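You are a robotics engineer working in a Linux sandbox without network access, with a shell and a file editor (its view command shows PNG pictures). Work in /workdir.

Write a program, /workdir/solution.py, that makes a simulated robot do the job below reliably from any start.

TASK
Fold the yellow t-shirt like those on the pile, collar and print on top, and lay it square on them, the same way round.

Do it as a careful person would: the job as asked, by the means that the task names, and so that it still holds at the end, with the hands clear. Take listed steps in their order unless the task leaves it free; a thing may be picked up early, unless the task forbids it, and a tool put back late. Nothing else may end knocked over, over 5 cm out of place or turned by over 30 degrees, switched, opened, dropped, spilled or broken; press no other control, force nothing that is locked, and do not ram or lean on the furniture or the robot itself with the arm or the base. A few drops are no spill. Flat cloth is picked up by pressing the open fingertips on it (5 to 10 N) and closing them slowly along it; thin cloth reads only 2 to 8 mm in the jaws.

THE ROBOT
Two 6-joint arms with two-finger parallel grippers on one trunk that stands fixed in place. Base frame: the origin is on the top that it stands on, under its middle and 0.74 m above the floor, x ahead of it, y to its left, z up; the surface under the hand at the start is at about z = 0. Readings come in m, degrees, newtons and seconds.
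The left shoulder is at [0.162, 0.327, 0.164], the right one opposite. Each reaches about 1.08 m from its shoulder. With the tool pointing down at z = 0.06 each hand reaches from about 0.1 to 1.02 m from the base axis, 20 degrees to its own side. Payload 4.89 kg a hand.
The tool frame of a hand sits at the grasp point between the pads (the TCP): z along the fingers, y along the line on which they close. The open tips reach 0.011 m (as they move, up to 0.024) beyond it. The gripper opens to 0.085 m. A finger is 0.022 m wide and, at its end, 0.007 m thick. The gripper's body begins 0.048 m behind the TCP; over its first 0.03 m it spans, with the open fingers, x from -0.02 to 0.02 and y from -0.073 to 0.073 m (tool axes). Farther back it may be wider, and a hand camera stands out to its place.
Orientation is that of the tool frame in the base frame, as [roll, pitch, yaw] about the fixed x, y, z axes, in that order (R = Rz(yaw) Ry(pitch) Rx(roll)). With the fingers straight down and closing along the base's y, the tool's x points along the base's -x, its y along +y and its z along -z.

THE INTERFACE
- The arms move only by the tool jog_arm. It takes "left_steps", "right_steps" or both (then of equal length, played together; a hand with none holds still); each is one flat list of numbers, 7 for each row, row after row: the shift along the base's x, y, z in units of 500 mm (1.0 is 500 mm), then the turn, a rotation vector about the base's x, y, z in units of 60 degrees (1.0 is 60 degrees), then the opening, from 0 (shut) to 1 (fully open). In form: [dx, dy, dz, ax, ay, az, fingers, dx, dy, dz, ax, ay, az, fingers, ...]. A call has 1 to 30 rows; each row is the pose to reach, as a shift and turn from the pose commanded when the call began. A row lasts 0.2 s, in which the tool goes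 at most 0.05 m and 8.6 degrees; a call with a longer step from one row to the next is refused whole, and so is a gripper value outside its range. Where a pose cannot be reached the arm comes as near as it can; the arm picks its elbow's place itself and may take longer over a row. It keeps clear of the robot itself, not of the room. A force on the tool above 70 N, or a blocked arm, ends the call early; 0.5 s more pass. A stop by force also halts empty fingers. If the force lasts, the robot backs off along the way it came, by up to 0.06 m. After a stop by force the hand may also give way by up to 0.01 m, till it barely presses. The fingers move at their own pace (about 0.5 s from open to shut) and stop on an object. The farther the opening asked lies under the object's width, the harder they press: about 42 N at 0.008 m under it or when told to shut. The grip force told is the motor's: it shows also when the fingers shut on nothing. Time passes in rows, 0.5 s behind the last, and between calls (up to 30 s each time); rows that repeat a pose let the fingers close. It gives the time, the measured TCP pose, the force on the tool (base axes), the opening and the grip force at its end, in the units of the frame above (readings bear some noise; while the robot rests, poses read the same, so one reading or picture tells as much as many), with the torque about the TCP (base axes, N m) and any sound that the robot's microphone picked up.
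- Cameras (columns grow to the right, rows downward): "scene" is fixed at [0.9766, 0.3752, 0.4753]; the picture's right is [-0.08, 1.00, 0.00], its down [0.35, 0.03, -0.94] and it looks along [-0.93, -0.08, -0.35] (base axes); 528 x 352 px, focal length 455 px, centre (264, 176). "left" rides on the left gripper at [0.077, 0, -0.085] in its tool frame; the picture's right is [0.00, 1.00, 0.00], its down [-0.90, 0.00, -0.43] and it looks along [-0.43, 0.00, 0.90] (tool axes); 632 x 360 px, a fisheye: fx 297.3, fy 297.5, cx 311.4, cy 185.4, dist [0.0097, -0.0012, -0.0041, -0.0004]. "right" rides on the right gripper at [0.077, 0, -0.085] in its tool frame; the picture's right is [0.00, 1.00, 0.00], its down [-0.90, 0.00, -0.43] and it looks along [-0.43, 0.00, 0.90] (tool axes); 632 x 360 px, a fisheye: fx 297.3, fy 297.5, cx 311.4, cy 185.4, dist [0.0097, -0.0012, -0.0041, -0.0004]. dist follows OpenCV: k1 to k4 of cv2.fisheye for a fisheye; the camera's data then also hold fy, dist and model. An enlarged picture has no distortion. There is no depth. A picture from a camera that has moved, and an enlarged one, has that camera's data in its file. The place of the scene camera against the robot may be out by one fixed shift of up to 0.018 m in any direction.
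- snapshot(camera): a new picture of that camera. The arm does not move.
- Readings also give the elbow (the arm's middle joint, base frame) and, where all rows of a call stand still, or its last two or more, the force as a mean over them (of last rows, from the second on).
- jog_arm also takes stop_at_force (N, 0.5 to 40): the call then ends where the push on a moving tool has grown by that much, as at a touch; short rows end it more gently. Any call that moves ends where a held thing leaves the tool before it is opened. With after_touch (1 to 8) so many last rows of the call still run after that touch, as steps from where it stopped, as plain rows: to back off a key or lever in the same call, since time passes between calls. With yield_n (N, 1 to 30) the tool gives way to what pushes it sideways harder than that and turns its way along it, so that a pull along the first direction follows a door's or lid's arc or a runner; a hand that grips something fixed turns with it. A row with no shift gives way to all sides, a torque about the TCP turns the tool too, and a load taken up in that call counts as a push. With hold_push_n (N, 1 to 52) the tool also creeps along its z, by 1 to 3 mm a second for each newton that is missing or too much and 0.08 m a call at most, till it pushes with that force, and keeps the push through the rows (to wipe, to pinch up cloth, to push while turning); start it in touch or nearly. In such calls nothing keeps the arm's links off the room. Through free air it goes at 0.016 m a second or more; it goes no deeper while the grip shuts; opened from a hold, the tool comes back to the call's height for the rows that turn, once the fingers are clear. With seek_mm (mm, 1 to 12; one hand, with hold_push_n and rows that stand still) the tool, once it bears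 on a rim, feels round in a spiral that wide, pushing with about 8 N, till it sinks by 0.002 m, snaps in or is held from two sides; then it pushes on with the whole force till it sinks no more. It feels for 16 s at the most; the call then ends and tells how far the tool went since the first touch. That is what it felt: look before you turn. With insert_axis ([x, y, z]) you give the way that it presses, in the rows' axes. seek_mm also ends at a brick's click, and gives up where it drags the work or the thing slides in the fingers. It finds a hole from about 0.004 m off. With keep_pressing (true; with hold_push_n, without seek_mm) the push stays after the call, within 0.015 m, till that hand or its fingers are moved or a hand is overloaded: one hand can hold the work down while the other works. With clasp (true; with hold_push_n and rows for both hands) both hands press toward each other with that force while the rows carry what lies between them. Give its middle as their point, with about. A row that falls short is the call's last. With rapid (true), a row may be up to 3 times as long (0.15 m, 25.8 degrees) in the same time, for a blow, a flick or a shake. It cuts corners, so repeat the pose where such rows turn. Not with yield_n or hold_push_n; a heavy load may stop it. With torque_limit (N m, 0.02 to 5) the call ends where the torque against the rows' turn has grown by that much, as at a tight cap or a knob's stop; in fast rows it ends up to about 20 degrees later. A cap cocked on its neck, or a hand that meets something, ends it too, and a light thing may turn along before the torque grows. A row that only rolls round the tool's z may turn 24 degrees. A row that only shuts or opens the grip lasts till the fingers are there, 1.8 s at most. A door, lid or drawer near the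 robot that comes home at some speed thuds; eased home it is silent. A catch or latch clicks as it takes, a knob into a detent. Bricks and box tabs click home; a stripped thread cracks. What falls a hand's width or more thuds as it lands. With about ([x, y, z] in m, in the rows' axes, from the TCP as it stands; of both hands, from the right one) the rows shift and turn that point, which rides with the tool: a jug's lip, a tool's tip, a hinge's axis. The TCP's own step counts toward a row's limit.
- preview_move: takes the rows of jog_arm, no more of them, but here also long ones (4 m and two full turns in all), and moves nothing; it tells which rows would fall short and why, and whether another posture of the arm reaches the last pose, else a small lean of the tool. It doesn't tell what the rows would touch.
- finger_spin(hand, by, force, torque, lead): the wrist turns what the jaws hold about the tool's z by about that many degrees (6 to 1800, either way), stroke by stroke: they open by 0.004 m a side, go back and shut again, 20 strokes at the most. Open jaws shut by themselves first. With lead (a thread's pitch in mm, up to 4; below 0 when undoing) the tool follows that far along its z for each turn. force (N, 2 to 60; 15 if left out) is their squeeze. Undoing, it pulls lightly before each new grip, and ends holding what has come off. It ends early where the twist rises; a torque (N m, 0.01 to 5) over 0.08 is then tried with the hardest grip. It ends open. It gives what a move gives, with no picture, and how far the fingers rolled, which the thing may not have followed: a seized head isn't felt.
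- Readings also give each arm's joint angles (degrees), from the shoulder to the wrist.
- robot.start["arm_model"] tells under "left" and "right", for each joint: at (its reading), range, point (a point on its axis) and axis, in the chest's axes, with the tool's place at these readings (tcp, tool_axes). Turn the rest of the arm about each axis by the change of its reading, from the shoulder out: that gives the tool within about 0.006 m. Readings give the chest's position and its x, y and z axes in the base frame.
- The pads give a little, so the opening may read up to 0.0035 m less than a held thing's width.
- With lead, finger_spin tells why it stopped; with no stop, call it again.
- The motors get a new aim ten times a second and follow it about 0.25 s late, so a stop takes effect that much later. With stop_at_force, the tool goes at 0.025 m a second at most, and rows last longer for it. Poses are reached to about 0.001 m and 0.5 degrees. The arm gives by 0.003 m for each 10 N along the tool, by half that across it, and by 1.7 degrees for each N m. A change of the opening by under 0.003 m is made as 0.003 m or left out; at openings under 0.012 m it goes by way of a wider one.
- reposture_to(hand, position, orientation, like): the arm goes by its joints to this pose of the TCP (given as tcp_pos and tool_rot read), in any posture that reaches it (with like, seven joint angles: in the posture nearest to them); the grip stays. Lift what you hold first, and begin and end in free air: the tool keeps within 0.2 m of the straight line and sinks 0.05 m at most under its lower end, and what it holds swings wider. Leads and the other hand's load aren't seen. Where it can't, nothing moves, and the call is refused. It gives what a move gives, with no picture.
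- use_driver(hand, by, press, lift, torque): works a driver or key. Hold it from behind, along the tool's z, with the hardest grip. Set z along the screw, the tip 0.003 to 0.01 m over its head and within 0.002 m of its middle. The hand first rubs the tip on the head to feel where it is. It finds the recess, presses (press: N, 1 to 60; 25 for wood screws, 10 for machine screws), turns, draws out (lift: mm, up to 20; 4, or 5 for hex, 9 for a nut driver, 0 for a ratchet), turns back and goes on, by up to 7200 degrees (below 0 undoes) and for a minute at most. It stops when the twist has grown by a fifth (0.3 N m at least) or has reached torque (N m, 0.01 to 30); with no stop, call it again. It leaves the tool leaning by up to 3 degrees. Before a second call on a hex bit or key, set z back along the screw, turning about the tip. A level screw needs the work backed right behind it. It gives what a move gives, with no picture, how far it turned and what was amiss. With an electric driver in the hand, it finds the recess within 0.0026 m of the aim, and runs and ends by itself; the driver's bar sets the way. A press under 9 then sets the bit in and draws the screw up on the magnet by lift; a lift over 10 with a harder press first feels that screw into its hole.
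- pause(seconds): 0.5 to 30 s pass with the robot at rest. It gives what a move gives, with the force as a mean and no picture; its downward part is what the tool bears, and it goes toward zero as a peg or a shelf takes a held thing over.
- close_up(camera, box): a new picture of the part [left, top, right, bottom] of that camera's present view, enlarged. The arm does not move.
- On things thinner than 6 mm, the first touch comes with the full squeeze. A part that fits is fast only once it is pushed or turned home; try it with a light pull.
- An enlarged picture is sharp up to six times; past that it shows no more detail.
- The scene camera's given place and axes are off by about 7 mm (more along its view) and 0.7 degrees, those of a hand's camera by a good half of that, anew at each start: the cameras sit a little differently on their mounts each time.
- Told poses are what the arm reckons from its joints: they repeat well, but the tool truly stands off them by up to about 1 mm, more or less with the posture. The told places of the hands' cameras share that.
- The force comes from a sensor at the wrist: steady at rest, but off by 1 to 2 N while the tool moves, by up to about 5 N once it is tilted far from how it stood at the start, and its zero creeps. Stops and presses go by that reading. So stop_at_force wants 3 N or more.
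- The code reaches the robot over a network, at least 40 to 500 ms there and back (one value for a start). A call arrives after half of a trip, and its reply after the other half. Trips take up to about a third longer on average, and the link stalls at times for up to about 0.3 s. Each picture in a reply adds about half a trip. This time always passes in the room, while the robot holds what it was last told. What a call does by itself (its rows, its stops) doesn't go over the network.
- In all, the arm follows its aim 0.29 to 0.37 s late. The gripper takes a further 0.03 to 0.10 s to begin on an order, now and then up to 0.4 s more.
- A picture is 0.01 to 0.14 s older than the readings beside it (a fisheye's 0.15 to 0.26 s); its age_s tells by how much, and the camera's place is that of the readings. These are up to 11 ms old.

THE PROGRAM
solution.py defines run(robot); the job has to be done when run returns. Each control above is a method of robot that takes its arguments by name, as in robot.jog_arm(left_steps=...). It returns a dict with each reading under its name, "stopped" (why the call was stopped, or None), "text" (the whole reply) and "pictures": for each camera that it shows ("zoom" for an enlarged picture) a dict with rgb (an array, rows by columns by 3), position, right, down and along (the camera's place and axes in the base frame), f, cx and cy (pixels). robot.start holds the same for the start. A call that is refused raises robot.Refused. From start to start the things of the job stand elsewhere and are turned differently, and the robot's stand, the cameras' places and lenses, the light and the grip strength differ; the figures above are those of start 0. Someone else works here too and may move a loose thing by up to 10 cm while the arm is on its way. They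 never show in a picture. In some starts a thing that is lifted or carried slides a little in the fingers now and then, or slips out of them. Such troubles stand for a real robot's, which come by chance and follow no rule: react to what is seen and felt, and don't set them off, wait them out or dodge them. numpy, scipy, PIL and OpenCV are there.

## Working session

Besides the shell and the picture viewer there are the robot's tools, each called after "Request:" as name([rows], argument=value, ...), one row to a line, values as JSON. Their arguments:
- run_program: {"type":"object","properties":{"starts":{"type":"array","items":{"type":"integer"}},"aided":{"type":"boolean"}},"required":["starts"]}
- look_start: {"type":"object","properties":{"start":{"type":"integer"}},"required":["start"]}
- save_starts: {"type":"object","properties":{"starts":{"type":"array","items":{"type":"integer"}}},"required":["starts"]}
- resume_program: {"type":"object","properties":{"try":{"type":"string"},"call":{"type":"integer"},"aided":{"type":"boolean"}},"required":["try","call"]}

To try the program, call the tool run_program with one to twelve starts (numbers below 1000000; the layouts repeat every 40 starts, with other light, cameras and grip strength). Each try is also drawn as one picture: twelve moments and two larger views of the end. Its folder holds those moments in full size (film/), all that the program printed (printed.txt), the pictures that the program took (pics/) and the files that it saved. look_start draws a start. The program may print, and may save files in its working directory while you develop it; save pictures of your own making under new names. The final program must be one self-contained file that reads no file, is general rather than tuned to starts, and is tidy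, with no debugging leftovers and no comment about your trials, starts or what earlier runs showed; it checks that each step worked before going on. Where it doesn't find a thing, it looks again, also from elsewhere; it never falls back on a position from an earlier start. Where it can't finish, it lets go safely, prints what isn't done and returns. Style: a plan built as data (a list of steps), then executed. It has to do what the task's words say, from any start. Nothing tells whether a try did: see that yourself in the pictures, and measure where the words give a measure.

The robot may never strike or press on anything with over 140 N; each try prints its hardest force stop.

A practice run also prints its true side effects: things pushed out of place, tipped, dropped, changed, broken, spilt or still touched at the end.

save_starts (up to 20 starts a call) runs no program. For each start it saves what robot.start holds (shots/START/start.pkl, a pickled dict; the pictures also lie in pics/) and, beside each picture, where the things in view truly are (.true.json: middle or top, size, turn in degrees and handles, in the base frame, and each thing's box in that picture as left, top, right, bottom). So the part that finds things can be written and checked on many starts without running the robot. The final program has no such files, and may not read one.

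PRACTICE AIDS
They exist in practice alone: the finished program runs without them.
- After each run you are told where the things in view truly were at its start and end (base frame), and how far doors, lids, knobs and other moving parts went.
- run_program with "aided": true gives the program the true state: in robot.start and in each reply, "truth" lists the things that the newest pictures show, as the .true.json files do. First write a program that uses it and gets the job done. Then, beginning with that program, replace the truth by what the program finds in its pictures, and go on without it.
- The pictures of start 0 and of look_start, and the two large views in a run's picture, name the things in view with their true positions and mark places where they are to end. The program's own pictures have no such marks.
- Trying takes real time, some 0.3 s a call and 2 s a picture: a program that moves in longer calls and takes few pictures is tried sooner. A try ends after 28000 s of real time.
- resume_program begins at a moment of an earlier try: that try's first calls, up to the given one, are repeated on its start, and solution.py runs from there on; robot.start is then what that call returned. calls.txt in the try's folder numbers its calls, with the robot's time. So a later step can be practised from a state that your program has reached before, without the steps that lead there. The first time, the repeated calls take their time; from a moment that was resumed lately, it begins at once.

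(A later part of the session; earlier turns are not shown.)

```bash
cd /workdir; cat dev/job.py
```

```text
from site_ import *
from collections import namedtuple

# ---------------------------------------------------------------- the job
WIDE_GRID = Grid((0.3, 0), np.array([0.65, 0.95]), 0.0025)
SURVEY = np.array([[[0.40, 0.27, 0.58, 0, -20, 0, 1], [0.40, -0.27, 0.58, 0, -20, 0, 1]],
                   [[0.36, 0.33, 0.52, 50, -20, 0, 1], [0.36, -0.33, 0.52, -50, -20, 0, 1]],
                   [[0.38, 0.20, 0.46, -50, -20, 0, 1], [0.38, -0.20, 0.46, 50, -20, 0, 1]]], float)
PINCH_MARKS, RELEASE_MARKS = 10, 6
FLAT_FIT = 0.78


def fringe(places, margin):
    """Places on the rim of what the given ones span, and a margin beyond."""
    ways = heading(np.arange(0, 360, 20.0))
    return places[(ways @ places.T).argmax(-1)] + margin * ways


class Grasp:
    """Two places on the cloth's rim by which to lift it, the ways that the rim faces there, how far apart the hands
    may draw them, and the height of what it lies on. The first place is on the shirt's left as seen from behind."""

    def __init__(self, edges, facings, widest, face_up=False, height=0.0):
        order = [1, 0] if face_up else [0, 1]
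        self.edges, self.facings = np.array(edges)[order], np.array(facings, float)[order]
        self.widest, self.height = widest, height


def hem_grasp(hem, face_up):
    if hem.width < 0.29:
        return Grasp(hem.corners, hem.facings, 0.31, face_up)
    edges = hem.corners + np.outer((1, -1), 0.018 * unit(hem.corners[1] - hem.corners[0]))
    return Grasp(edges, [hem.frame.angle + 180] * 2, 0.288, face_up)


def shoulder_grasp(cloth, frame, face_up):
    facings, local = frame.angle + np.array([30, -30]), frame.local(cloth.outline)
    upper = cloth.outline[(local[:, X] > 0.25) & (abs(local[:, Y]) > 0.125)]
    return Grasp(upper[(heading(facings) @ upper.T).argmax(-1)], facings, 0.52, face_up)


def wide_grasps(cloth, random):
    """Pairs of places on the outline, corners and far-apart ones first."""
    outline, facings = cloth.outline, cloth.facings()
    index, pointing = cloth.corners()
    facings[index] = pointing
    picks = np.union1d(index, np.arange(0, len(outline), 20))
    bonus = 0.04 * np.isin(picks, index) + random.uniform(0, 0.01, len(picks))
    apart = norm(outline[picks, None] - outline[picks])
    merit = np.triu(np.minimum(apart, 0.4) + bonus[:, None] + bonus) * (apart > 0.1) * (apart < 0.5)
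    for _ in range(20):
        pair = picks[list(np.unravel_index(merit.argmax(), merit.shape))]
        yield Grasp(outline[pair], facings[pair], 0.52)
        merit -= 0.02 * np.add.outer(*[norm(outline[picks] - outline[k]) < 0.05 for k in pair], dtype=float)


def hanging(mark, turns, span):
    """A held mark with its grips the span apart and given one facing, and the hands' half turns to go with it."""
    held, middle = mark.copy(), mark[:, :2].mean(0)
    held[:, :2] = middle + unit(mark[:, :2] - middle) * span / 2
    held[:, FACING] = mark[0, FACING]
    return held, np.array(turns) + mark[:, FACING] - mark[0, FACING]


class Lie:
    """What is known of how the shirt lies, from the way in which it was last laid out."""

    def __init__(self):
        self.last = self.left_at = None
        self.face_up = self.untwisted = False
        self.leeway = 3.0

    def follow(self, aim, held):
        self.last, self.left_at = aim.name, held[:, :2]
        self.face_up ^= bool(held[0, LEAN] > 0)
        self.untwisted = aim.name in ("untwist", "turn", "fold")
        self.leeway += 2 * (aim.name == "turn")

    def judge(self, cloth):
        """The likely hems, the likeliest first, and the shirt's own frame if it was laid by its hem and came out flat."""
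        prints = find_prints(cloth.image, cloth.grid, cloth.mask)
        self.face_up = bool(prints) or self.face_up and self.last in ("untwist", "turn")
        hems, by_hem = find_hems(cloth, prints), self.last in ("open", "fold")
        for hem in hems:
            if by_hem or self.last == "turn":
                hem.likeness += hem.lies_at(self.left_at) * (0.5 if not by_hem else 0.1 if hem.fit > FLAT_FIT else -0.4)
        hems.sort(key=lambda hem: -hem.likeness)
        return hems, centre_line(cloth, hems[0]) if by_hem and hems and hems[0].fit > FLAT_FIT else None


def require(holds, fault):
    if not np.all(holds):
        raise Setback(fault)


class Job:
    def __init__(self, robot):
        self.robot, self.arms = robot, Arms(robot)
        self.random = np.random.default_rng(0)
        self.mounts = np.zeros((2, 6))
        self.table = Box((0, 0), 0, (2, 2))
        self.pile = self.site = self.cloth = self.expected = self.shirt = self.stacked = None
        self.failed_picks, self.surveys, self.lenience = [], 0, 0.0

    # -------------------------------------------------------- looking
    def go(self, frame, then):
        self.arms.trail = [self.arms.frame.copy()]
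        self.arms.move(route(self.arms.frame, frame, self.table) + list(then), 0.11)
        self.arms.trail = []

    def snapshot(self, hand):
        return Picture(self.robot.snapshot(camera=HANDS[hand])["pictures"][HANDS[hand]], hand)

    def note_pile(self, picture):
        """Takes in where a picture shows the pile; False if it does not show it."""
        pile = find_pile(picture.from_above(self.mounts, WIDE_GRID, PILE_TOP), WIDE_GRID, self.table, self.pile)
        if pile and self.pile and norm(pile.centre - self.pile.centre) < 0.008:
            pile = Box(pile.centre, self.pile.angle + 0.4 * wrap(pile.angle - self.pile.angle), PILE_HALF)
        self.pile = pile or self.pile
        return pile is not None

    def cloth_in(self, picture, grid, height=0.006):
        camera = picture.camera(self.mounts)[0]
        over_pile = camera[:2] + (grid.points - camera[:2]) * (camera[2] - PILE_TOP) / (camera[2] - height)
        hidden = np.minimum(self.pile.outside(grid.points), self.pile.outside(over_pile)) < 0.012
        return find_cloth(picture.from_above(self.mounts, grid, height), grid, self.table, hidden)

    def survey(self):
        """Finds the table, the cameras' true seats, the pile and the shirt; each time from somewhat other places."""
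        pictures, frames = [], SURVEY.copy()
        frames[..., X] += 0.04 * np.sin(2 * self.surveys)
        frames[..., YAW] += 20 * np.sin(self.surveys) * SIDE
        self.surveys += 1
        for frame in frames:
            self.go(frame, [frame] * 3)
            pictures += [self.snapshot(hand) for hand in (0, 1)]
        images = [picture.from_above(self.mounts, WIDE_GRID) for picture in pictures]
        table = find_table(images, WIDE_GRID)
        require(table is not None, "the table's rim was not found")
        if not self.mounts.any():
            self.mounts = find_mounts(pictures, images, WIDE_GRID, table)
        self.table = find_table([p.from_above(self.mounts, WIDE_GRID) for p in pictures], WIDE_GRID) or table
        require(any(self.note_pile(picture) for picture in pictures) or self.pile is not None, "the pile was not found")
        cloths = [cloth for cloth in (self.cloth_in(picture, WIDE_GRID) for picture in pictures) if cloth]
        require(len(cloths) > 0, "the loose shirt was not found")
        self.expected = max(cloths[:2], key=lambda cloth: cloth.area).outline
        dev.log('survey', self.table.centre, self.table.angle, self.pile.centre, self.pile.angle)  # DEV

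    def look_from_above(self, places):
        """Takes a hand's camera over the places and returns its picture."""
        hand, frame = viewpoint(places, self.arms.frame, self.table)
        self.go(frame, [frame] * 3)
        return self.snapshot(hand)

    def enlarge(self, picture, places, height=0.0):
        pixels = picture.pixels(self.mounts, places, height)
        size = picture.data["rgb"].shape[1::-1]
        box = [*np.clip(pixels.min(0), 0, size), *np.clip(pixels.max(0), 0, size)]
        reply = self.robot.close_up(camera=HANDS[picture.hand], box=[int(v) for v in box])
        dev.truth(reply)  # DEV
        return Picture(reply["pictures"]["zoom"], picture.hand)

    def look(self, height=0.006):
        """Finds the loose shirt anew, where it is expected or else wherever it shows, and the pile with it."""
        places = fringe(self.expected, 0.03)
        for _ in range(3):
            picture = self.look_from_above(places)
            self.note_pile(picture)
            cloth = self.cloth_in(picture, WIDE_GRID)
            if cloth is None:
                self.survey()
                places = fringe(self.expected, 0.03)
                continue
            places = fringe(cloth.outline, 0.015)
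            if hidden_share(self.arms.frame, picture.hand, places) == 0:
                break
            places = fringe(cloth.outline, 0.05)
        low, high = places.min(0), places.max(0)
        grid = Grid((low + high) / 2, (high - low) / 2 + 0.06, 0.001)
        self.cloth = self.cloth_in(self.enlarge(picture, fringe(places, 0.04)), grid, height)
        require(self.cloth is not None, "the loose shirt was not found")
        self.expected = self.cloth.outline
        dev.cloth(self)  # DEV
        return self.cloth

    def look_at_pile(self):
        """An enlarged picture of the pile from above."""
        places = fringe(self.pile.place(PILE_HALF * [(1, 1), (1, -1), (-1, 1), (-1, -1)]), 0.07)
        return self.enlarge(self.look_from_above(places), places, PILE_TOP)

    # -------------------------------------------------------- handling
    def holding(self):
        return all(0.0006 < self.arms.read(h, "gripper_width") < 0.03 for h in (0, 1))

    def pinch(self, way):
        """Does the first marks of a stroke, which pinch the cloth, and shuts anew any grip that is slack."""
        self.cloth = None
        self.failed_picks.append((way.marks[3, :, :2], way.hands, way.turns))
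        try:
            self.go(way.frames[0], way.frames[[1, 1]])
            self.arms.resync()
            self.arms.trail = list(way.frames[:2])
            self.arms.move(way.frames[2:PINCH_MARKS])
        except Blocked as blocked:
            raise Missed(blocked) from blocked
        slack = [h for h in (0, 1) if self.arms.read(h, "grip_force") < 12]
        if slack:
            shut, eased = self.arms.frame.copy(), self.arms.frame.copy()
            eased[slack, GRIP] = 0.005 / JAW_SPAN
            self.arms.move([eased, shut, shut])
        self.arms.trail = list(way.frames[[0, 1, 2, 2, 3, PINCH_MARKS - 1]])
        if not self.holding():
            raise Missed("a pinch took no cloth")
        self.failed_picks.pop()

    def has_failed(self, stroke, hands, turns):
        """Whether a stroke's pinch has failed before with these hands and half turns, or three times with any."""
        same = [pick[1:] for pick in self.failed_picks if norm(pick[0] - stroke[3, :, :2]).max() < 0.02]
        return len(same) >= 3 or (hands, turns) in same

    def carry(self, frames, step=0.048):
        self.arms.move(frames, step, leeway=0.025)
        if not self.holding():
            raise Blocked("a grip lost the cloth")

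    def finish(self, frames, step=0.048):
        """Does the rest of a stroke, which ends by letting go."""
        self.carry(frames[:-RELEASE_MARKS], step)
        retreat = frames[-RELEASE_MARKS - 4:-RELEASE_MARKS].copy()
        retreat[..., GRIP] = frames[-1, :, GRIP]
        self.arms.trail = list(retreat)
        self.arms.move(frames[-RELEASE_MARKS:], leeway=0.025)
        self.arms.trail = []

    def take_back(self):
        """Goes back along a motion that was not finished, and so lets go where it began."""
        if self.arms.trail:
            self.arms.play(rows_through([self.arms.frame, *self.arms.trail[::-1]], 0.048))
        if self.arms.frame[:, GRIP].min() < 0.1:
            opened = self.arms.frame.copy()
            opened[:, GRIP] = 0.3
            self.arms.play([opened] * 3)
        self.arms.trail = []

    def stretch(self, widest):
        """Draws the hands apart till the cloth between them is taut; returns by how much they are then to part."""
        start, goal = self.arms.frame.copy(), self.arms.frame.copy()
        goal[:, Y] += SIDE / 2 * max(widest, 0.002)
        taut = not self.arms.play(rows_through([start, goal], 0.005), stop_at_force=3.5)
        if not self.holding():
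            raise Blocked("a grip lost the cloth")
        return SIDE @ (self.arms.frame - start)[:, Y] - 0.012 * taut

    # -------------------------------------------------------- spreading the shirt out
    def way_to_lift(self, grasp, aim_for, worst):
        """How to pinch the places of a grasp and hold them up, so that a lay costing less than worst can follow."""
        if self.table.outside(grasp.edges).max() > 0.005 or self.pile.outside(grasp.edges).min() < 0.022 - 9 * grasp.height:
            return None
        span = min(norm(grasp.edges[0] - grasp.edges[1]) + 0.05, grasp.widest)
        marks, aim = pinch_marks(grasp.edges, grasp.facings, 0.028, grasp.height), aim_for(span)
        options, found = [], []
        for hands in EITHER_ORDER:
            stroke = np.array(marks + lift_marks(marks[-1], hands, self.site.middle))
            for _, turns in choices(stroke, [hands]):
                rough = rough_cost(stroke[[0, 2, -5, -4, -3, -2, -1]], hands, turns, self.table)
                if rough < 7 and not self.has_failed(stroke, hands, turns):
                    held, held_turns = hanging(stroke[-1], turns, span)
                    cost = min(option[2] for option in self.site.lay_options(held, hands, held_turns, aim))
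                    options += [(rough + cost, stroke, hands, turns)] if cost < worst else []
        for rough, stroke, hands, turns in sorted(options, key=lambda option: option[0]):
            if any(cost < rough + 1 for cost, _ in found):
                break
            way = Way(stroke, hands, turns, self.table)
            held, held_turns = hanging(stroke[-1], turns, span)
            lay = way.clear and self.site.lay(held, hands, held_turns, aim)
            if lay:
                found.append((lay[2] + way.cost, way))
        return min(found, key=lambda option: option[0])[1] if found else None

    def spread(self, grasp, way, aim_for):
        """Lifts the cloth by a grasp, pulls it taut and lays it out; returns the aim, the place and the last mark held."""
        self.pinch(way)
        self.carry(way.frames[PINCH_MARKS:])
        span = norm(way.marks[-1, 0, :2] - way.marks[-1, 1, :2])
        span += self.stretch(grasp.widest - span)
        (held, turns), aim = hanging(way.marks[-1], way.turns, span), aim_for(span)
        found = self.site.lay(held, way.hands, turns, aim)
        if found is None:
            raise Blocked("there is no room to lay the shirt out")
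        lay, place, cost = found
        dev.log('lay', aim.name, way.hands, 'span', span, place.centre, wrap(place.angle), 'flip', lay.marks[-1, 0, LEAN] > 0, 'cost', cost, 'pick', way.cost, 'way', lay.cost)  # DEV
        self.site.shunned.append(place)
        self.carry([*lay.frames[:4], lay.frames[3]])
        self.expected = place.place(np.concatenate([aim.profile, aim.profile * (1, -1)]))
        self.finish(lay.frames[4:])
        self.site.shunned.pop()
        return aim, place, lay.marks[-RELEASE_MARKS - 1]

    def take_off_pile(self):
        """Takes the shirt off the pile by its folded edge, unless it shows on the table."""
        stacked, self.stacked = self.stacked, None
        if self.cloth_in(self.look_from_above(fringe(np.vstack([self.expected, stacked.centre]), 0.1)), WIDE_GRID):
            return
        for side in (0.06, 0.05, 0.07):
            edges = stacked.place([(-PILE_HALF[0], side), (-PILE_HALF[0], -side)])
            grasp = Grasp(edges, [stacked.angle + 180] * 2, 0.2, height=PILE_HEIGHT + 0.004)
            way = self.way_to_lift(grasp, aim_to_unravel, np.inf)
            if way:
                self.spread(grasp, way, aim_to_unravel)
                return
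        raise Setback("the hands cannot get at the shirt on the pile")

    def moves(self, hems, shirt, lie):
        """What may be done next to the cloth, the best first: a grasp, the aim for a span, the worst cost allowed."""
        if shirt and not lie.untwisted:
            yield shoulder_grasp(self.cloth, shirt, lie.face_up), lambda span: aim_to_untwist(span, lie.face_up), np.inf
        for hem in hems[:2]:
            grasp = hem_grasp(hem, lie.face_up)
            if hem.likeness > 0.55 and (lie.untwisted or shirt):
                yield grasp, lambda span: aim_to_fold(lie.face_up), self.site.least_cost + lie.leeway
                yield grasp, lambda span: aim_to_turn(lie.face_up), np.inf
            elif hem.likeness > 0.55:
                yield grasp, lambda span: aim_to_open(), np.inf
        for grasp in wide_grasps(self.cloth, self.random):
            yield grasp, aim_to_unravel, np.inf

    def next_move(self, hems, shirt, lie):
        for grasp, aim_for, worst in self.moves(hems, shirt, lie):
            way = self.way_to_lift(grasp, aim_for, worst)
            if way:
                return grasp, way, aim_for
        self.failed_picks = []
        raise Setback("the hands cannot get at the shirt")

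    def flatten(self):
        """Lifts and lays the shirt till it lies flat on its face, untwisted, where it can be folded."""
        if self.stacked:
            self.take_off_pile()
        lie = Lie()
        for attempt in range(14):
            cloth = self.look()
            if self.site is None or norm(self.pile.centre - self.site.pile.centre) > 0.015:
                self.site = Site(self.table, self.pile)
                dev.log('site', self.site.best.centre, self.site.best.angle, self.site.least_cost)  # DEV
            hems, shirt = lie.judge(cloth)
            dev.log('hems', [(round(h.fit, 2), round(h.likeness, 2), round(h.width, 3)) for h in hems[:2]], lie.face_up)  # DEV
            if lie.last == "fold":
                lie.untwisted = shirt and hems[0].fit > 0.9 - 0.008 * max(attempt - 7, 0) and hems[0].width > 0.29
                if lie.untwisted and not lie.face_up and len(self.site.folding_ways(shirt.centre, shirt.angle)) == 4:
                    self.shirt = shirt
                    return
            grasp, way, aim_for = self.next_move(hems, shirt, lie)
            dev.show(cloth, grasp.edges)  # DEV
            try:
                aim, place, held = self.spread(grasp, way, aim_for)
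            except Blocked as blocked:
                dev.log('BLOCKED', blocked)  # DEV
                self.take_back()
                lie = lie if isinstance(blocked, Missed) else Lie()
                continue
            if aim.name == lie.last and aim.name in ("turn", "fold"):
                self.site.shunned.append(place)
            lie.follow(aim, held)
        raise Setback("the shirt does not lie flat")

    # -------------------------------------------------------- folding
    def do(self, strokes):
        """Does the first of these strokes that the hands can do, from its pinch to its release."""
        for stroke in strokes:
            way = self.site.way(stroke, allowed=lambda hands, turns: not self.has_failed(stroke, hands, turns))
            if way:
                dev.log('fold', way.cost, way.room, way.hands)  # DEV
                dev.show(self.cloth, stroke[3, :, :2])  # DEV
                self.pinch(way)
                return self.finish(way.frames[PINCH_MARKS:], 0.03)
        raise Setback("the hands cannot get to where they are needed")

    def fold(self, folds):
        self.do(placed(marks, self.shirt.centre[None], np.array([self.shirt.angle]))[0] for marks in folds)

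    def reach(self, axis, levels):
        """The lowest and the highest coordinate of the shirt along one of its own axes, at levels of the other."""
        ends = np.array((self.cloth or self.look()).reach(self.shirt, axis, levels))
        require(np.isfinite(ends), "the shirt is not where it was")
        return ends

    def near_edges(self, levels):
        """Pairs of places on the near end of the folded shirt, about its middle at these levels: the best one first."""
        middle = self.reach(Y, levels).mean()
        return [np.stack([self.reach(X, sides)[0], sides], -1) for sides in middle + GRIPS + np.c_[[0, 0.008, -0.008]]]

    def within(self, values, wanted, tolerance):
        return abs(np.asarray(values) - wanted) < tolerance + self.lenience

    def fold_side(self, side):
        """Turns one side of the shirt in, by the hem's corner and the sleeve."""
        levels = np.append(self.reach(X, side * 0.125)[0] + (0.028, 0.04, 0.055), np.arange(0.29, 0.34, 0.005))
        edges = np.stack([levels, self.reach(Y, levels)[int(side > 0)]], -1)
        sleeve = 3 + abs(edges[3:, Y]).argmax()
        self.fold(side_fold_marks(edges[[corner, sleeve]]) for corner in range(3))
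        levels = np.arange(0.03, 0.37, 0.02)
        edge = side * self.reach(Y, levels)[int(side > 0)]
        dev.log('side', edge)  # DEV
        require(self.within(edge, np.interp(levels, *FOLD_LINE.T) + 0.005, 0.016), "the fold is not where it belongs")

    def fold_in_half(self):
        """Turns the hem up to the collar."""
        hems = self.near_edges((0.04, 0.06))
        collar = self.shirt.local(self.cloth.outline)[:, X].max()
        self.fold(half_fold_marks(edges, collar) for edges in hems)
        local = self.shirt.local(self.look(0.015).outline)
        low, high = local.min(0), local.max(0)
        sides, ends = self.reach(Y, np.linspace(low[X] + 0.025, high[X] - 0.06, 8)), self.reach(X, GRIPS)[0]
        dev.log('half', low, high, sides, ends)  # DEV
        require(self.within(high - low, (PACKET_LENGTH, PACKET_WIDTH + 0.004), 0.022), "the packet has not the pile's size")
        require(self.within(sides.T, (low[Y], high[Y]), 0.018) & self.within(ends, low[X], 0.018), "the packet is not square")

    def stack(self):
        """Takes the packet by its folded edge and lays it on the pile, turning it over."""
        folded = self.near_edges((0.24, 0.27, 0.3))
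        picture = self.look_at_pile()
        if not self.note_pile(picture):
            self.survey()
        dev.pile(self, picture, PILE_TOP)  # DEV
        self.stacked = self.pile
        self.do(carry_strokes(edges, self.shirt.centre[None], np.array([self.shirt.angle]), self.pile)[0] for edges in folded)

    def inspect(self):
        """Checks that the print is on top, the right way round and in the middle, and that nothing sticks out."""
        picture, grid = self.look_at_pile(), Grid(self.pile.centre, 0.25, 0.001)
        dev.pile(self, picture, 0.06)  # DEV
        stack = find_cloth(picture.from_above(self.mounts, grid, 0.055), grid, self.table, self.pile.outside(grid.points) > 0.12)
        require(stack is not None, "the pile was not found")
        prints = find_prints(balanced(picture.from_above(self.mounts, grid, 0.078), self.table.outside(grid.points) < 0),
                             grid, stack.mask)
        require(len(prints) > 0, "the print is not on top")
        self.stacked = top = prints[0]
        past_pile = abs(self.pile.local(stack.outline)).max(0) - (PACKET_LENGTH / 2, PACKET_WIDTH / 2)
        sides = abs(np.array(stack.reach(self.pile, Y, np.arange(-0.09, 0.085, 0.005))))
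        dev.log('inspect', past_pile, sides.max(-1) - np.median(sides, -1), self.pile.local(top.centre), wrap(top.angle - self.pile.angle))  # DEV
        require(abs(wrap(top.angle - self.pile.angle)) < 10, "the shirt lies askew on the pile")
        require(self.within(self.pile.local(top.centre)[Y], 0, 0.025), "the print is off the middle of the pile")
        require(self.within(past_pile.clip(0), 0, 0.019), "the shirt lies past the pile's edge")
        require(self.within(sides.max(-1), np.median(sides, -1), 0.014), "a corner of the shirt sticks out")


# ---------------------------------------------------------------- the plan
Step = namedtuple("Step", "name action arguments back_to")
PLAN = [
    Step("find the pile and the shirt", Job.survey, (), 0),
    Step("spread the shirt out on its face", Job.flatten, (), 1),
    Step("fold its left side in", Job.fold_side, (1,), 1),
    Step("fold its right side in", Job.fold_side, (-1,), 1),
    Step("fold its hem up to its collar", Job.fold_in_half, (), 1),
    Step("lay it on the pile", Job.stack, (), 1),
    Step("check that it lies square", Job.inspect, (), 1),
]
MOST_SETBACKS, MOST_SECONDS = 6, 600


def run(robot):
    job, index, setbacks = Job(robot), 0, 0
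    while index < len(PLAN):
        step = PLAN[index]
        try:
            step.action(job, *step.arguments)
            index += 1
        except Setback as setback:
            print(f"Could not {step.name}: {setback}.")
            job.take_back()
            setbacks += 1
            if setbacks > MOST_SETBACKS or job.arms.reply["time_s"] > MOST_SECONDS:
                print("Not done: " + "; ".join(left.name for left in PLAN[index:]) + ".")
                return
            if not isinstance(setback, Missed):
                index = step.back_to
                job.lenience += 0.002
    print("The shirt is folded and lies on the pile.")
```

```bash
cd /workdir; cat dev/site_.py
```

```text
from shirt import *

# ---------------------------------------------------------------- room on the table
SITE_GRID = Grid((0.3, 0), np.array([0.9, 1.2]), 0.01)
# The side folds run closer together at the hem, so that the flaps are wide enough there to stay shut.
FOLD_LINE = np.array([(0.028, 0.077), (0.3, 0.087)])
PILE_HEIGHT = 0.042
HANG_HEIGHT = 0.53
DRAG = 0.09
# The facing of the grips on a cloth that is laid out along x: it keeps its face up, or is turned over.
KEEP, FLIP = 180, 0
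PACKET_LENGTH, PACKET_WIDTH = 0.229, 0.189
GRIPS = np.array([-0.07, 0.07])


def lift_marks(held, hands, middle):
    """Marks that raise two grips till they are side by side over the middle, the left hand on the left."""
    span, start = held[0, :2] - held[1, :2], held[:, :2].mean(0)
    turn = wrap(90 * SIDE[hands[0]] - bearing(span))
    square = bearing(span) + 90 * np.sign(dot(heading(held[:, FACING]).sum(0), across(span)) + 1e-9)
    marks = [mark(held[:, :2], 0.08, held[:, FACING])]
    for share in (0.15, 0.4, 0.7, 1):
        spans = np.outer((0.5, -0.5), norm(span) * heading(bearing(span) + turn * share))
        facings = held[:, FACING] + (wrap(square - held[:, FACING]) + turn) * share
        marks.append(mark(start + (middle - start) * share + spans, HANG_HEIGHT * share ** 0.5, facings))
    return marks


def swing_marks(start, end):
    """Marks that carry two grips from one mark to another, turning them about their middle."""
    turn, marks = end[..., 0, FACING] - start[..., 0, FACING], []
    spans = start[..., :2] - start[..., :2].mean(-2, keepdims=True)
    for share in (0.25, 0.5, 0.75):
        m, ahead = start + (end - start) * share, heading(turn * share)[..., None, :]
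        m[..., :2] = m[..., :2].mean(-2, keepdims=True) + spans[..., :1] * ahead + spans[..., 1:] * across(ahead)
        marks.append(m)
    return np.stack(marks, -3)


def lay_marks(sides, length, run, facing):
    """Marks that lay a hanging cloth out along x while the grips travel the run, ending beside the origin."""
    lean, laid = -25 if facing == KEEP else 35, min(run, length)

    def at(along, height, lean=0.0, free=48):
        return mark([(along, side) for side in sides], height, facing, lean, 0, free)
    marks = [at(run, max(length + 0.1, 0.48)), at(0.86 * run, length - 0.01), at(0.5 * laid, 0.48 * laid, lean / 3),
             at(0.25 * laid, 0.2 * laid, 2 * lean / 3), at(0.05, 0.02, lean, 36), at(0.015, 0.008, lean, 36)]
    return marks + release_marks(marks[-1], np.array([180.0, 180.0]))


def lay_strokes(sides, aim, facing, origins, angles):
    """Strokes that lay a hanging cloth out at each of many places; the hands swerve where they pass the mast."""
    strokes, left = placed(lay_marks(sides, aim.length, aim.run, facing), origins, angles), heading(angles + 90)
    beside = dot(origins, left)
    swerve = np.sign(beside) * (max(sides) + 0.095 - abs(beside)).clip(0, 0.04)
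    passing = abs(dot(strokes[:, :4, :, :2], heading(angles)[:, None, None])) < 0.13
    strokes[:, :4, :, :2] += passing[..., None] * (swerve[:, None] * left)[:, None, None]
    return strokes


def fold_marks(edges, facing, depth, reaches, land, lean):
    """Marks that pinch an edge at two places, turn it over and let it go."""
    facings = np.full(2, facing)
    marks = pinch_marks(edges, facings, depth)
    marks += turn_over_marks(marks[-1], reaches, land, lean)
    return marks + release_marks(marks[-1], facings + 180)


# The folds are given in the shirt's own frame: its hem at the origin, its collar along x.
def side_fold_marks(edges):
    return fold_marks(edges, 90 * np.sign(edges[0, Y]), 0.024, abs(edges[:, Y]) - FOLD_LINE[:, Y] - 0.028, 0.012, 0)


def half_fold_marks(edges, collar):
    return fold_marks(edges, 180, 0.034, collar - PACKET_LENGTH - edges[:, X] - 0.034, 0.02, 30)


def packet_marks(edges, length=0.19):
    """Marks that pinch a packet's folded edge and raise it till it hangs."""
    marks = pinch_marks(edges, np.full(2, 180))
    held = marks[-1][:, :2]
    marks += [mark(held + (length * (1 - np.cos(t)), 0), length * np.sin(t), 180) for t in np.radians([20, 45, 70])]
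    return marks + [mark(held + (length - 0.02, 0), PILE_HEIGHT + length + 0.05, 180)]


def stack_marks(length=0.2):
    """Marks that lay a packet hanging from its folded edge on a pile whose middle is the origin, collar along x."""
    def at(along, height, lean=0.0):
        places = [(0.105 - 0.193 * along, -side) for side in GRIPS]
        return mark(places, PILE_HEIGHT + height, 0, min(lean, 40), free=48 if height > 0.04 else 36)
    marks = [at(0, length + 0.06), at(0, length + 0.01)]
    for along, up in abs(heading(np.arange(75, -1, -15))) ** 1.67:
        marks.append(at(along, 0.012 + (length - 0.012) * up, np.degrees(np.arctan2(along, up))))
    return marks + release_marks(marks[-1], np.array([180.0, 180.0]))


def carry_strokes(edges, origins, angles, pile):
    """Strokes that take a packet from shirts' frames to the pile."""
    raised = placed(packet_marks(edges), origins, angles)
    laid = placed(stack_marks(), pile.centre + 0 * origins, angles + 180 + wrap(pile.angle - angles - 180))
    return np.concatenate([raised, swing_marks(raised[:, -1], laid[:, 0]), laid], 1)


def folding_strokes(origins, angles, pile):
    """The strokes that fold and stack a shirt of the usual shape, for each of the places where it might lie."""
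    folds = [side_fold_marks(np.array([(0.028, 0.159), (0.3, 0.21)]) * (1, side)) for side in (1, -1)]
    folds.append(half_fold_marks(np.stack([np.full(2, -0.012), GRIPS], -1), SHIRT_LENGTH))
    edges = np.stack([np.full(2, SHIRT_LENGTH - PACKET_LENGTH), GRIPS], -1)
    return [placed(marks, origins, angles) for marks in folds] + [carry_strokes(edges, origins, angles, pile)]


def crossing_cost(marks, hands):
    """Grows as the left hand's grip lies to the right of the right hand's."""
    return 60 * (marks[..., Y] @ SIDE[list(hands)]).clip(None, 0) ** 2


class Aim:
    """How a hanging cloth is to be laid out.

    profile: pairs of (distance from the grips, half width) of the patch that it will cover; run: how far the hands
    travel; facings: the cost of each allowed facing; next_at: the distances from the grips at which it may be taken
    up next; detour: the cost of not being able to take it there with the hands that the folding calls for."""

    def __init__(self, name, length, run, profile, facings, next_at=(), detour=0.0):
        self.name, self.length, self.run, self.profile = name, length, run, np.array(profile)
        self.facings, self.next_at, self.detour = facings, next_at, detour
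        self.gripped = {0.0, *(next_at or FOLD_LINE[1:, X])}


def aim_to_fold(face_up):
    return Aim("fold", 0.41, 0.41 + DRAG, PROFILE, {FLIP if face_up else KEEP: 0})


def aim_to_open():
    return Aim("open", 0.41, 0.41 + DRAG, PROFILE, {KEEP: 0, FLIP: 0.8}, [0.39], 1.0)


def aim_to_turn(face_up):
    profile = [(0, 0.16), (0.08, 0.16), (0.16, 0.18), (0.24, 0.19), (0.3, 0.16)]
    return Aim("turn", 0.41, 0.24, profile, {KEEP: 0.8 * face_up, FLIP: 0.8 * (not face_up)}, [0.0], 99)


def aim_to_untwist(span, face_up):
    length = 0.31 if span > 0.4 else 0.37
    profile = np.stack([np.linspace(0, length, 6), np.linspace(span / 2 + 0.03, 0.17, 6)], -1)
    return Aim("untwist", length, length + DRAG, profile, {KEEP: 0.8 * face_up, FLIP: 0.8 * (not face_up)}, [length], 2.5)


def aim_to_unravel(span):
    length = 0.33 if span > 0.4 else 0.43
    widths = np.linspace(span / 2 + 0.03, 0.17, 6) + [0, 0.02, 0.04, 0.04, 0.04, 0]
    profile = np.stack([np.linspace(0, length, 6), widths], -1)
    return Aim("unravel", length, length + DRAG, profile, {KEEP: 0, FLIP: 0.3}, [0.0, length])


class Site:
    """The room on the table: what it costs to have cloth lie over the rim, or near the pile or the robot."""

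    def __init__(self, table, pile):
        self.table, self.pile, p = table, pile, SITE_GRID.points
        self.rim = np.minimum(table.outside(p) + 0.035, 0.2).clip(0) ** 2 * 700
        gaps = [pile.outside(p) - 0.02, norm(p) - 0.06] + [norm(p - base[:2]) - 0.11 for base in BASES]
        self.things = sum((0.04 - gap).clip(0) ** 2 * 700 + (-gap).clip(0) ** 2 * 8000 for gap in gaps[1:])
        self.things += np.interp(gaps[0], (-0.11, -0.08, -0.02, 0, 0.02, 0.04), (16, 4, 2.3, 1.1, 0.3, 0))
        self.awkward = ((0.015 - gaps[0]).clip(0) ** 2 + (0.04 - gaps[1]).clip(0) ** 2) * 1500
        room = np.min(gaps + [-table.outside(p), 0.3 - abs(p[..., X] - 0.33), 0.4 - abs(p[..., Y])], 0)
        self.middle = p.reshape(-1, 2)[room.argmax()]
        self.known, self.shunned = {}, []
        self.known["fold", 0.16], self.hands = self.folding_places()
        self.least_cost = self.known["fold", 0.16][2].min()

    def costs(self, layer, origins, angle, profile):
        lengths, halves = np.transpose(profile)
        patch = np.array([(along, share * np.interp(along, lengths, halves)) for share in np.linspace(-1, 1, 9)
                          for along in np.union1d(lengths, np.arange(lengths[0], lengths[-1], 0.045))])
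        places = origins[:, None] + patch @ [heading(angle), heading(angle + 90)]
        column, row = np.moveaxis(np.rint((places - SITE_GRID.origin) / SITE_GRID.step).astype(int), -1, 0)
        values = layer[row.clip(0, layer.shape[0] - 1), column.clip(0, layer.shape[1] - 1)]
        return values.max(-1) + 3 * values.mean(-1)

    def placings(self, aim):
        """Roomy origins for each bearing of an aim's patch: the origins, the bearings and their costs."""
        key = aim.name, round(aim.profile[0, 1], 2)
            spots = np.stack(np.meshgrid(np.arange(0.005, 0.7, 0.015), np.arange(-0.55, 0.55, 0.015)), -1).reshape(-1, 2)
            spots, found = spots[self.table.outside(spots) < 0], []
            for angle in np.arange(-180, 180, 7.5):
                cost = self.costs(self.rim + self.things, spots, angle, aim.profile)
                for along in aim.gripped:
                    cost += self.costs(self.rim + self.awkward, spots, angle, [(along, np.interp(along, *aim.profile.T))]) / (1 + (along > 0))
                cost += 0.5 * self.costs(self.things, spots, angle, [(aim.run - 0.08, 0.17), (aim.run - 0.02, 0.13)])
                cost += 6 * norm(spots + aim.profile[-1, 0] / 2 * heading(angle) - (0.35, 0)) ** 2
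                for _ in range(10):
                    k = cost.argmin()
                    found.append((*spots[k], angle, cost[k]))
                    cost[norm(spots - spots[k]) < 0.025] = np.inf
            found = np.array(found)
            self.known[key] = found[:, :2], found[:, 2], found[:, 3]

    def fouls_pile(self, strokes):
        """How far the fingers would run into the pile in each of these strokes."""
        fingers = heading(strokes[..., FACING]) * strokes[..., GAP, None] / 2
        depth = 0.016 - np.minimum(*(self.pile.outside(strokes[..., :2] + side * fingers) for side in SIDE))
        return (depth.clip(0) * (strokes[..., Z] < PILE_HEIGHT - 0.004)).max((-1, -2))

    def way(self, stroke, **limits):
        return None if self.fouls_pile(stroke) else best_way(stroke, self.table, **limits)

    def folding_ways(self, origin, angle):
        """The ways to fold and stack a shirt that lies at this place, as far as there are any."""
        strokes = folding_strokes(origin[None], np.array([angle]), self.pile)
        return list(takewhile(bool, (self.way(stroke[0]) for stroke in strokes)))

    def folding_places(self):
        """A few places where the shirt can be laid, folded and taken to the pile, and the hands to lay it with."""
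        aim, found = aim_to_fold(False), []
        origins, angles, costs = self.placings(aim)
        costs = costs + (wrap(self.pile.angle - angles - 180) / 90) ** 2
        picks = np.argsort(costs)[:200]
        origins, angles, costs = origins[picks], angles[picks], costs[picks]
        lays = lay_strokes((0.144, -0.144), aim, KEEP, origins, angles)
        rank = costs + least_rough_cost(lays[:, [0, 5]], self.table) + 1e3 * self.fouls_pile(lays)
        for stroke in folding_strokes(origins, angles, self.pile):
            rank += least_rough_cost(stroke[:, [3, 14, 17]], self.table) + 1e3 * self.fouls_pile(stroke)
        for _ in range(14):
            k = rank.argmin()
            lay = self.way(lays[k])
            ways = self.folding_ways(origins[k], angles[k]) if lay else []
            if len(ways) == 4:
                found.append((costs[k] + sum(way.cost for way in ways), lay, k))
            apart = norm(origins - origins[k]) + abs(wrap(angles - angles[k])) / 300
            rank += (1 if len(ways) == 4 else 3) * np.exp(-apart / 0.05) + 1e3 * (apart == 0)
            if len(found) == 4:
                break
        if not found:
            raise Setback("there is no room on the table to fold the shirt")
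        costs, lays, picks = zip(*sorted(found, key=lambda place: place[0] + place[1].cost))
        self.best = Box(origins[picks[0]], angles[picks[0]])  # DEV
        return (origins[list(picks)], angles[list(picks)], np.array(costs)), lays[0].hands

    def lay_options(self, held, hands, turns, aim):
        """Strokes that lay out what hangs from the held mark, with their places and their rough costs."""
        options = []
        for facing, extra in aim.facings.items():
            straight = held[0, FACING] - facing
            origins, angles, costs = self.placings(aim)
            angles = straight + wrap(angles - straight)
            costs = costs + extra + abs(angles - straight) / 300 + (abs(angles - straight) > 125) * 1e3
            for place in self.shunned:
                costs += 3 * np.exp(-norm(origins - place.centre) / 0.1 - abs(wrap(angles - place.angle)) / 25)
            picks = np.argsort(costs)[:120]
            origins, angles, costs = origins[picks], angles[picks], costs[picks]
            sides = dot(held[:, :2] - held[:, :2].mean(0), across(heading(straight)))
            strokes = lay_strokes(sides, aim, facing, origins, angles)
            strokes = np.concatenate([swing_marks(held, strokes[:, 0]), strokes], 1)
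            costs += rough_cost(strokes[:, [1, 3, 8, 14]], hands, turns, self.table) + 1e3 * self.fouls_pile(strokes)
            for along in aim.next_at:
                taken = placed([mark([(along, 0.145 * np.sign(side)) for side in sides], 0, 0)], origins, angles)
                wanted, other = (least_rough_cost(taken, self.table, [order]) + crossing_cost(taken[:, 0], order)
                                 for order in (self.hands, self.hands[::-1]))
                costs += np.minimum(wanted, other + aim.detour) / len(aim.next_at)
            options += zip(strokes, [Box(*place) for place in zip(origins, angles)], costs)
        return options

    def lay(self, held, hands, turns, aim):
        """The best clear way to lay out what hangs from the held mark, its place and its cost; None if none is clear."""
        strokes, places, rough = zip(*self.lay_options(held, hands, turns, aim))
        ends, rank, found = np.array(strokes)[:, [3, -1], :, :2], np.array(rough), []
        for tried in range(1, 13):
            k = rank.argmin()
            way = Way(strokes[k], hands, turns, self.table)
            if way.clear:
                found.append((way, places[k], rough[k] + way.cost / 2))
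            if any(way.cost < 0.5 + 0.5 * tried for way, _, _ in found):
                break
            rank += 3 * np.exp(-norm(ends - ends[k]).max((1, 2)) / 0.04)
        return min(found, key=lambda lay: lay[2], default=None)
```

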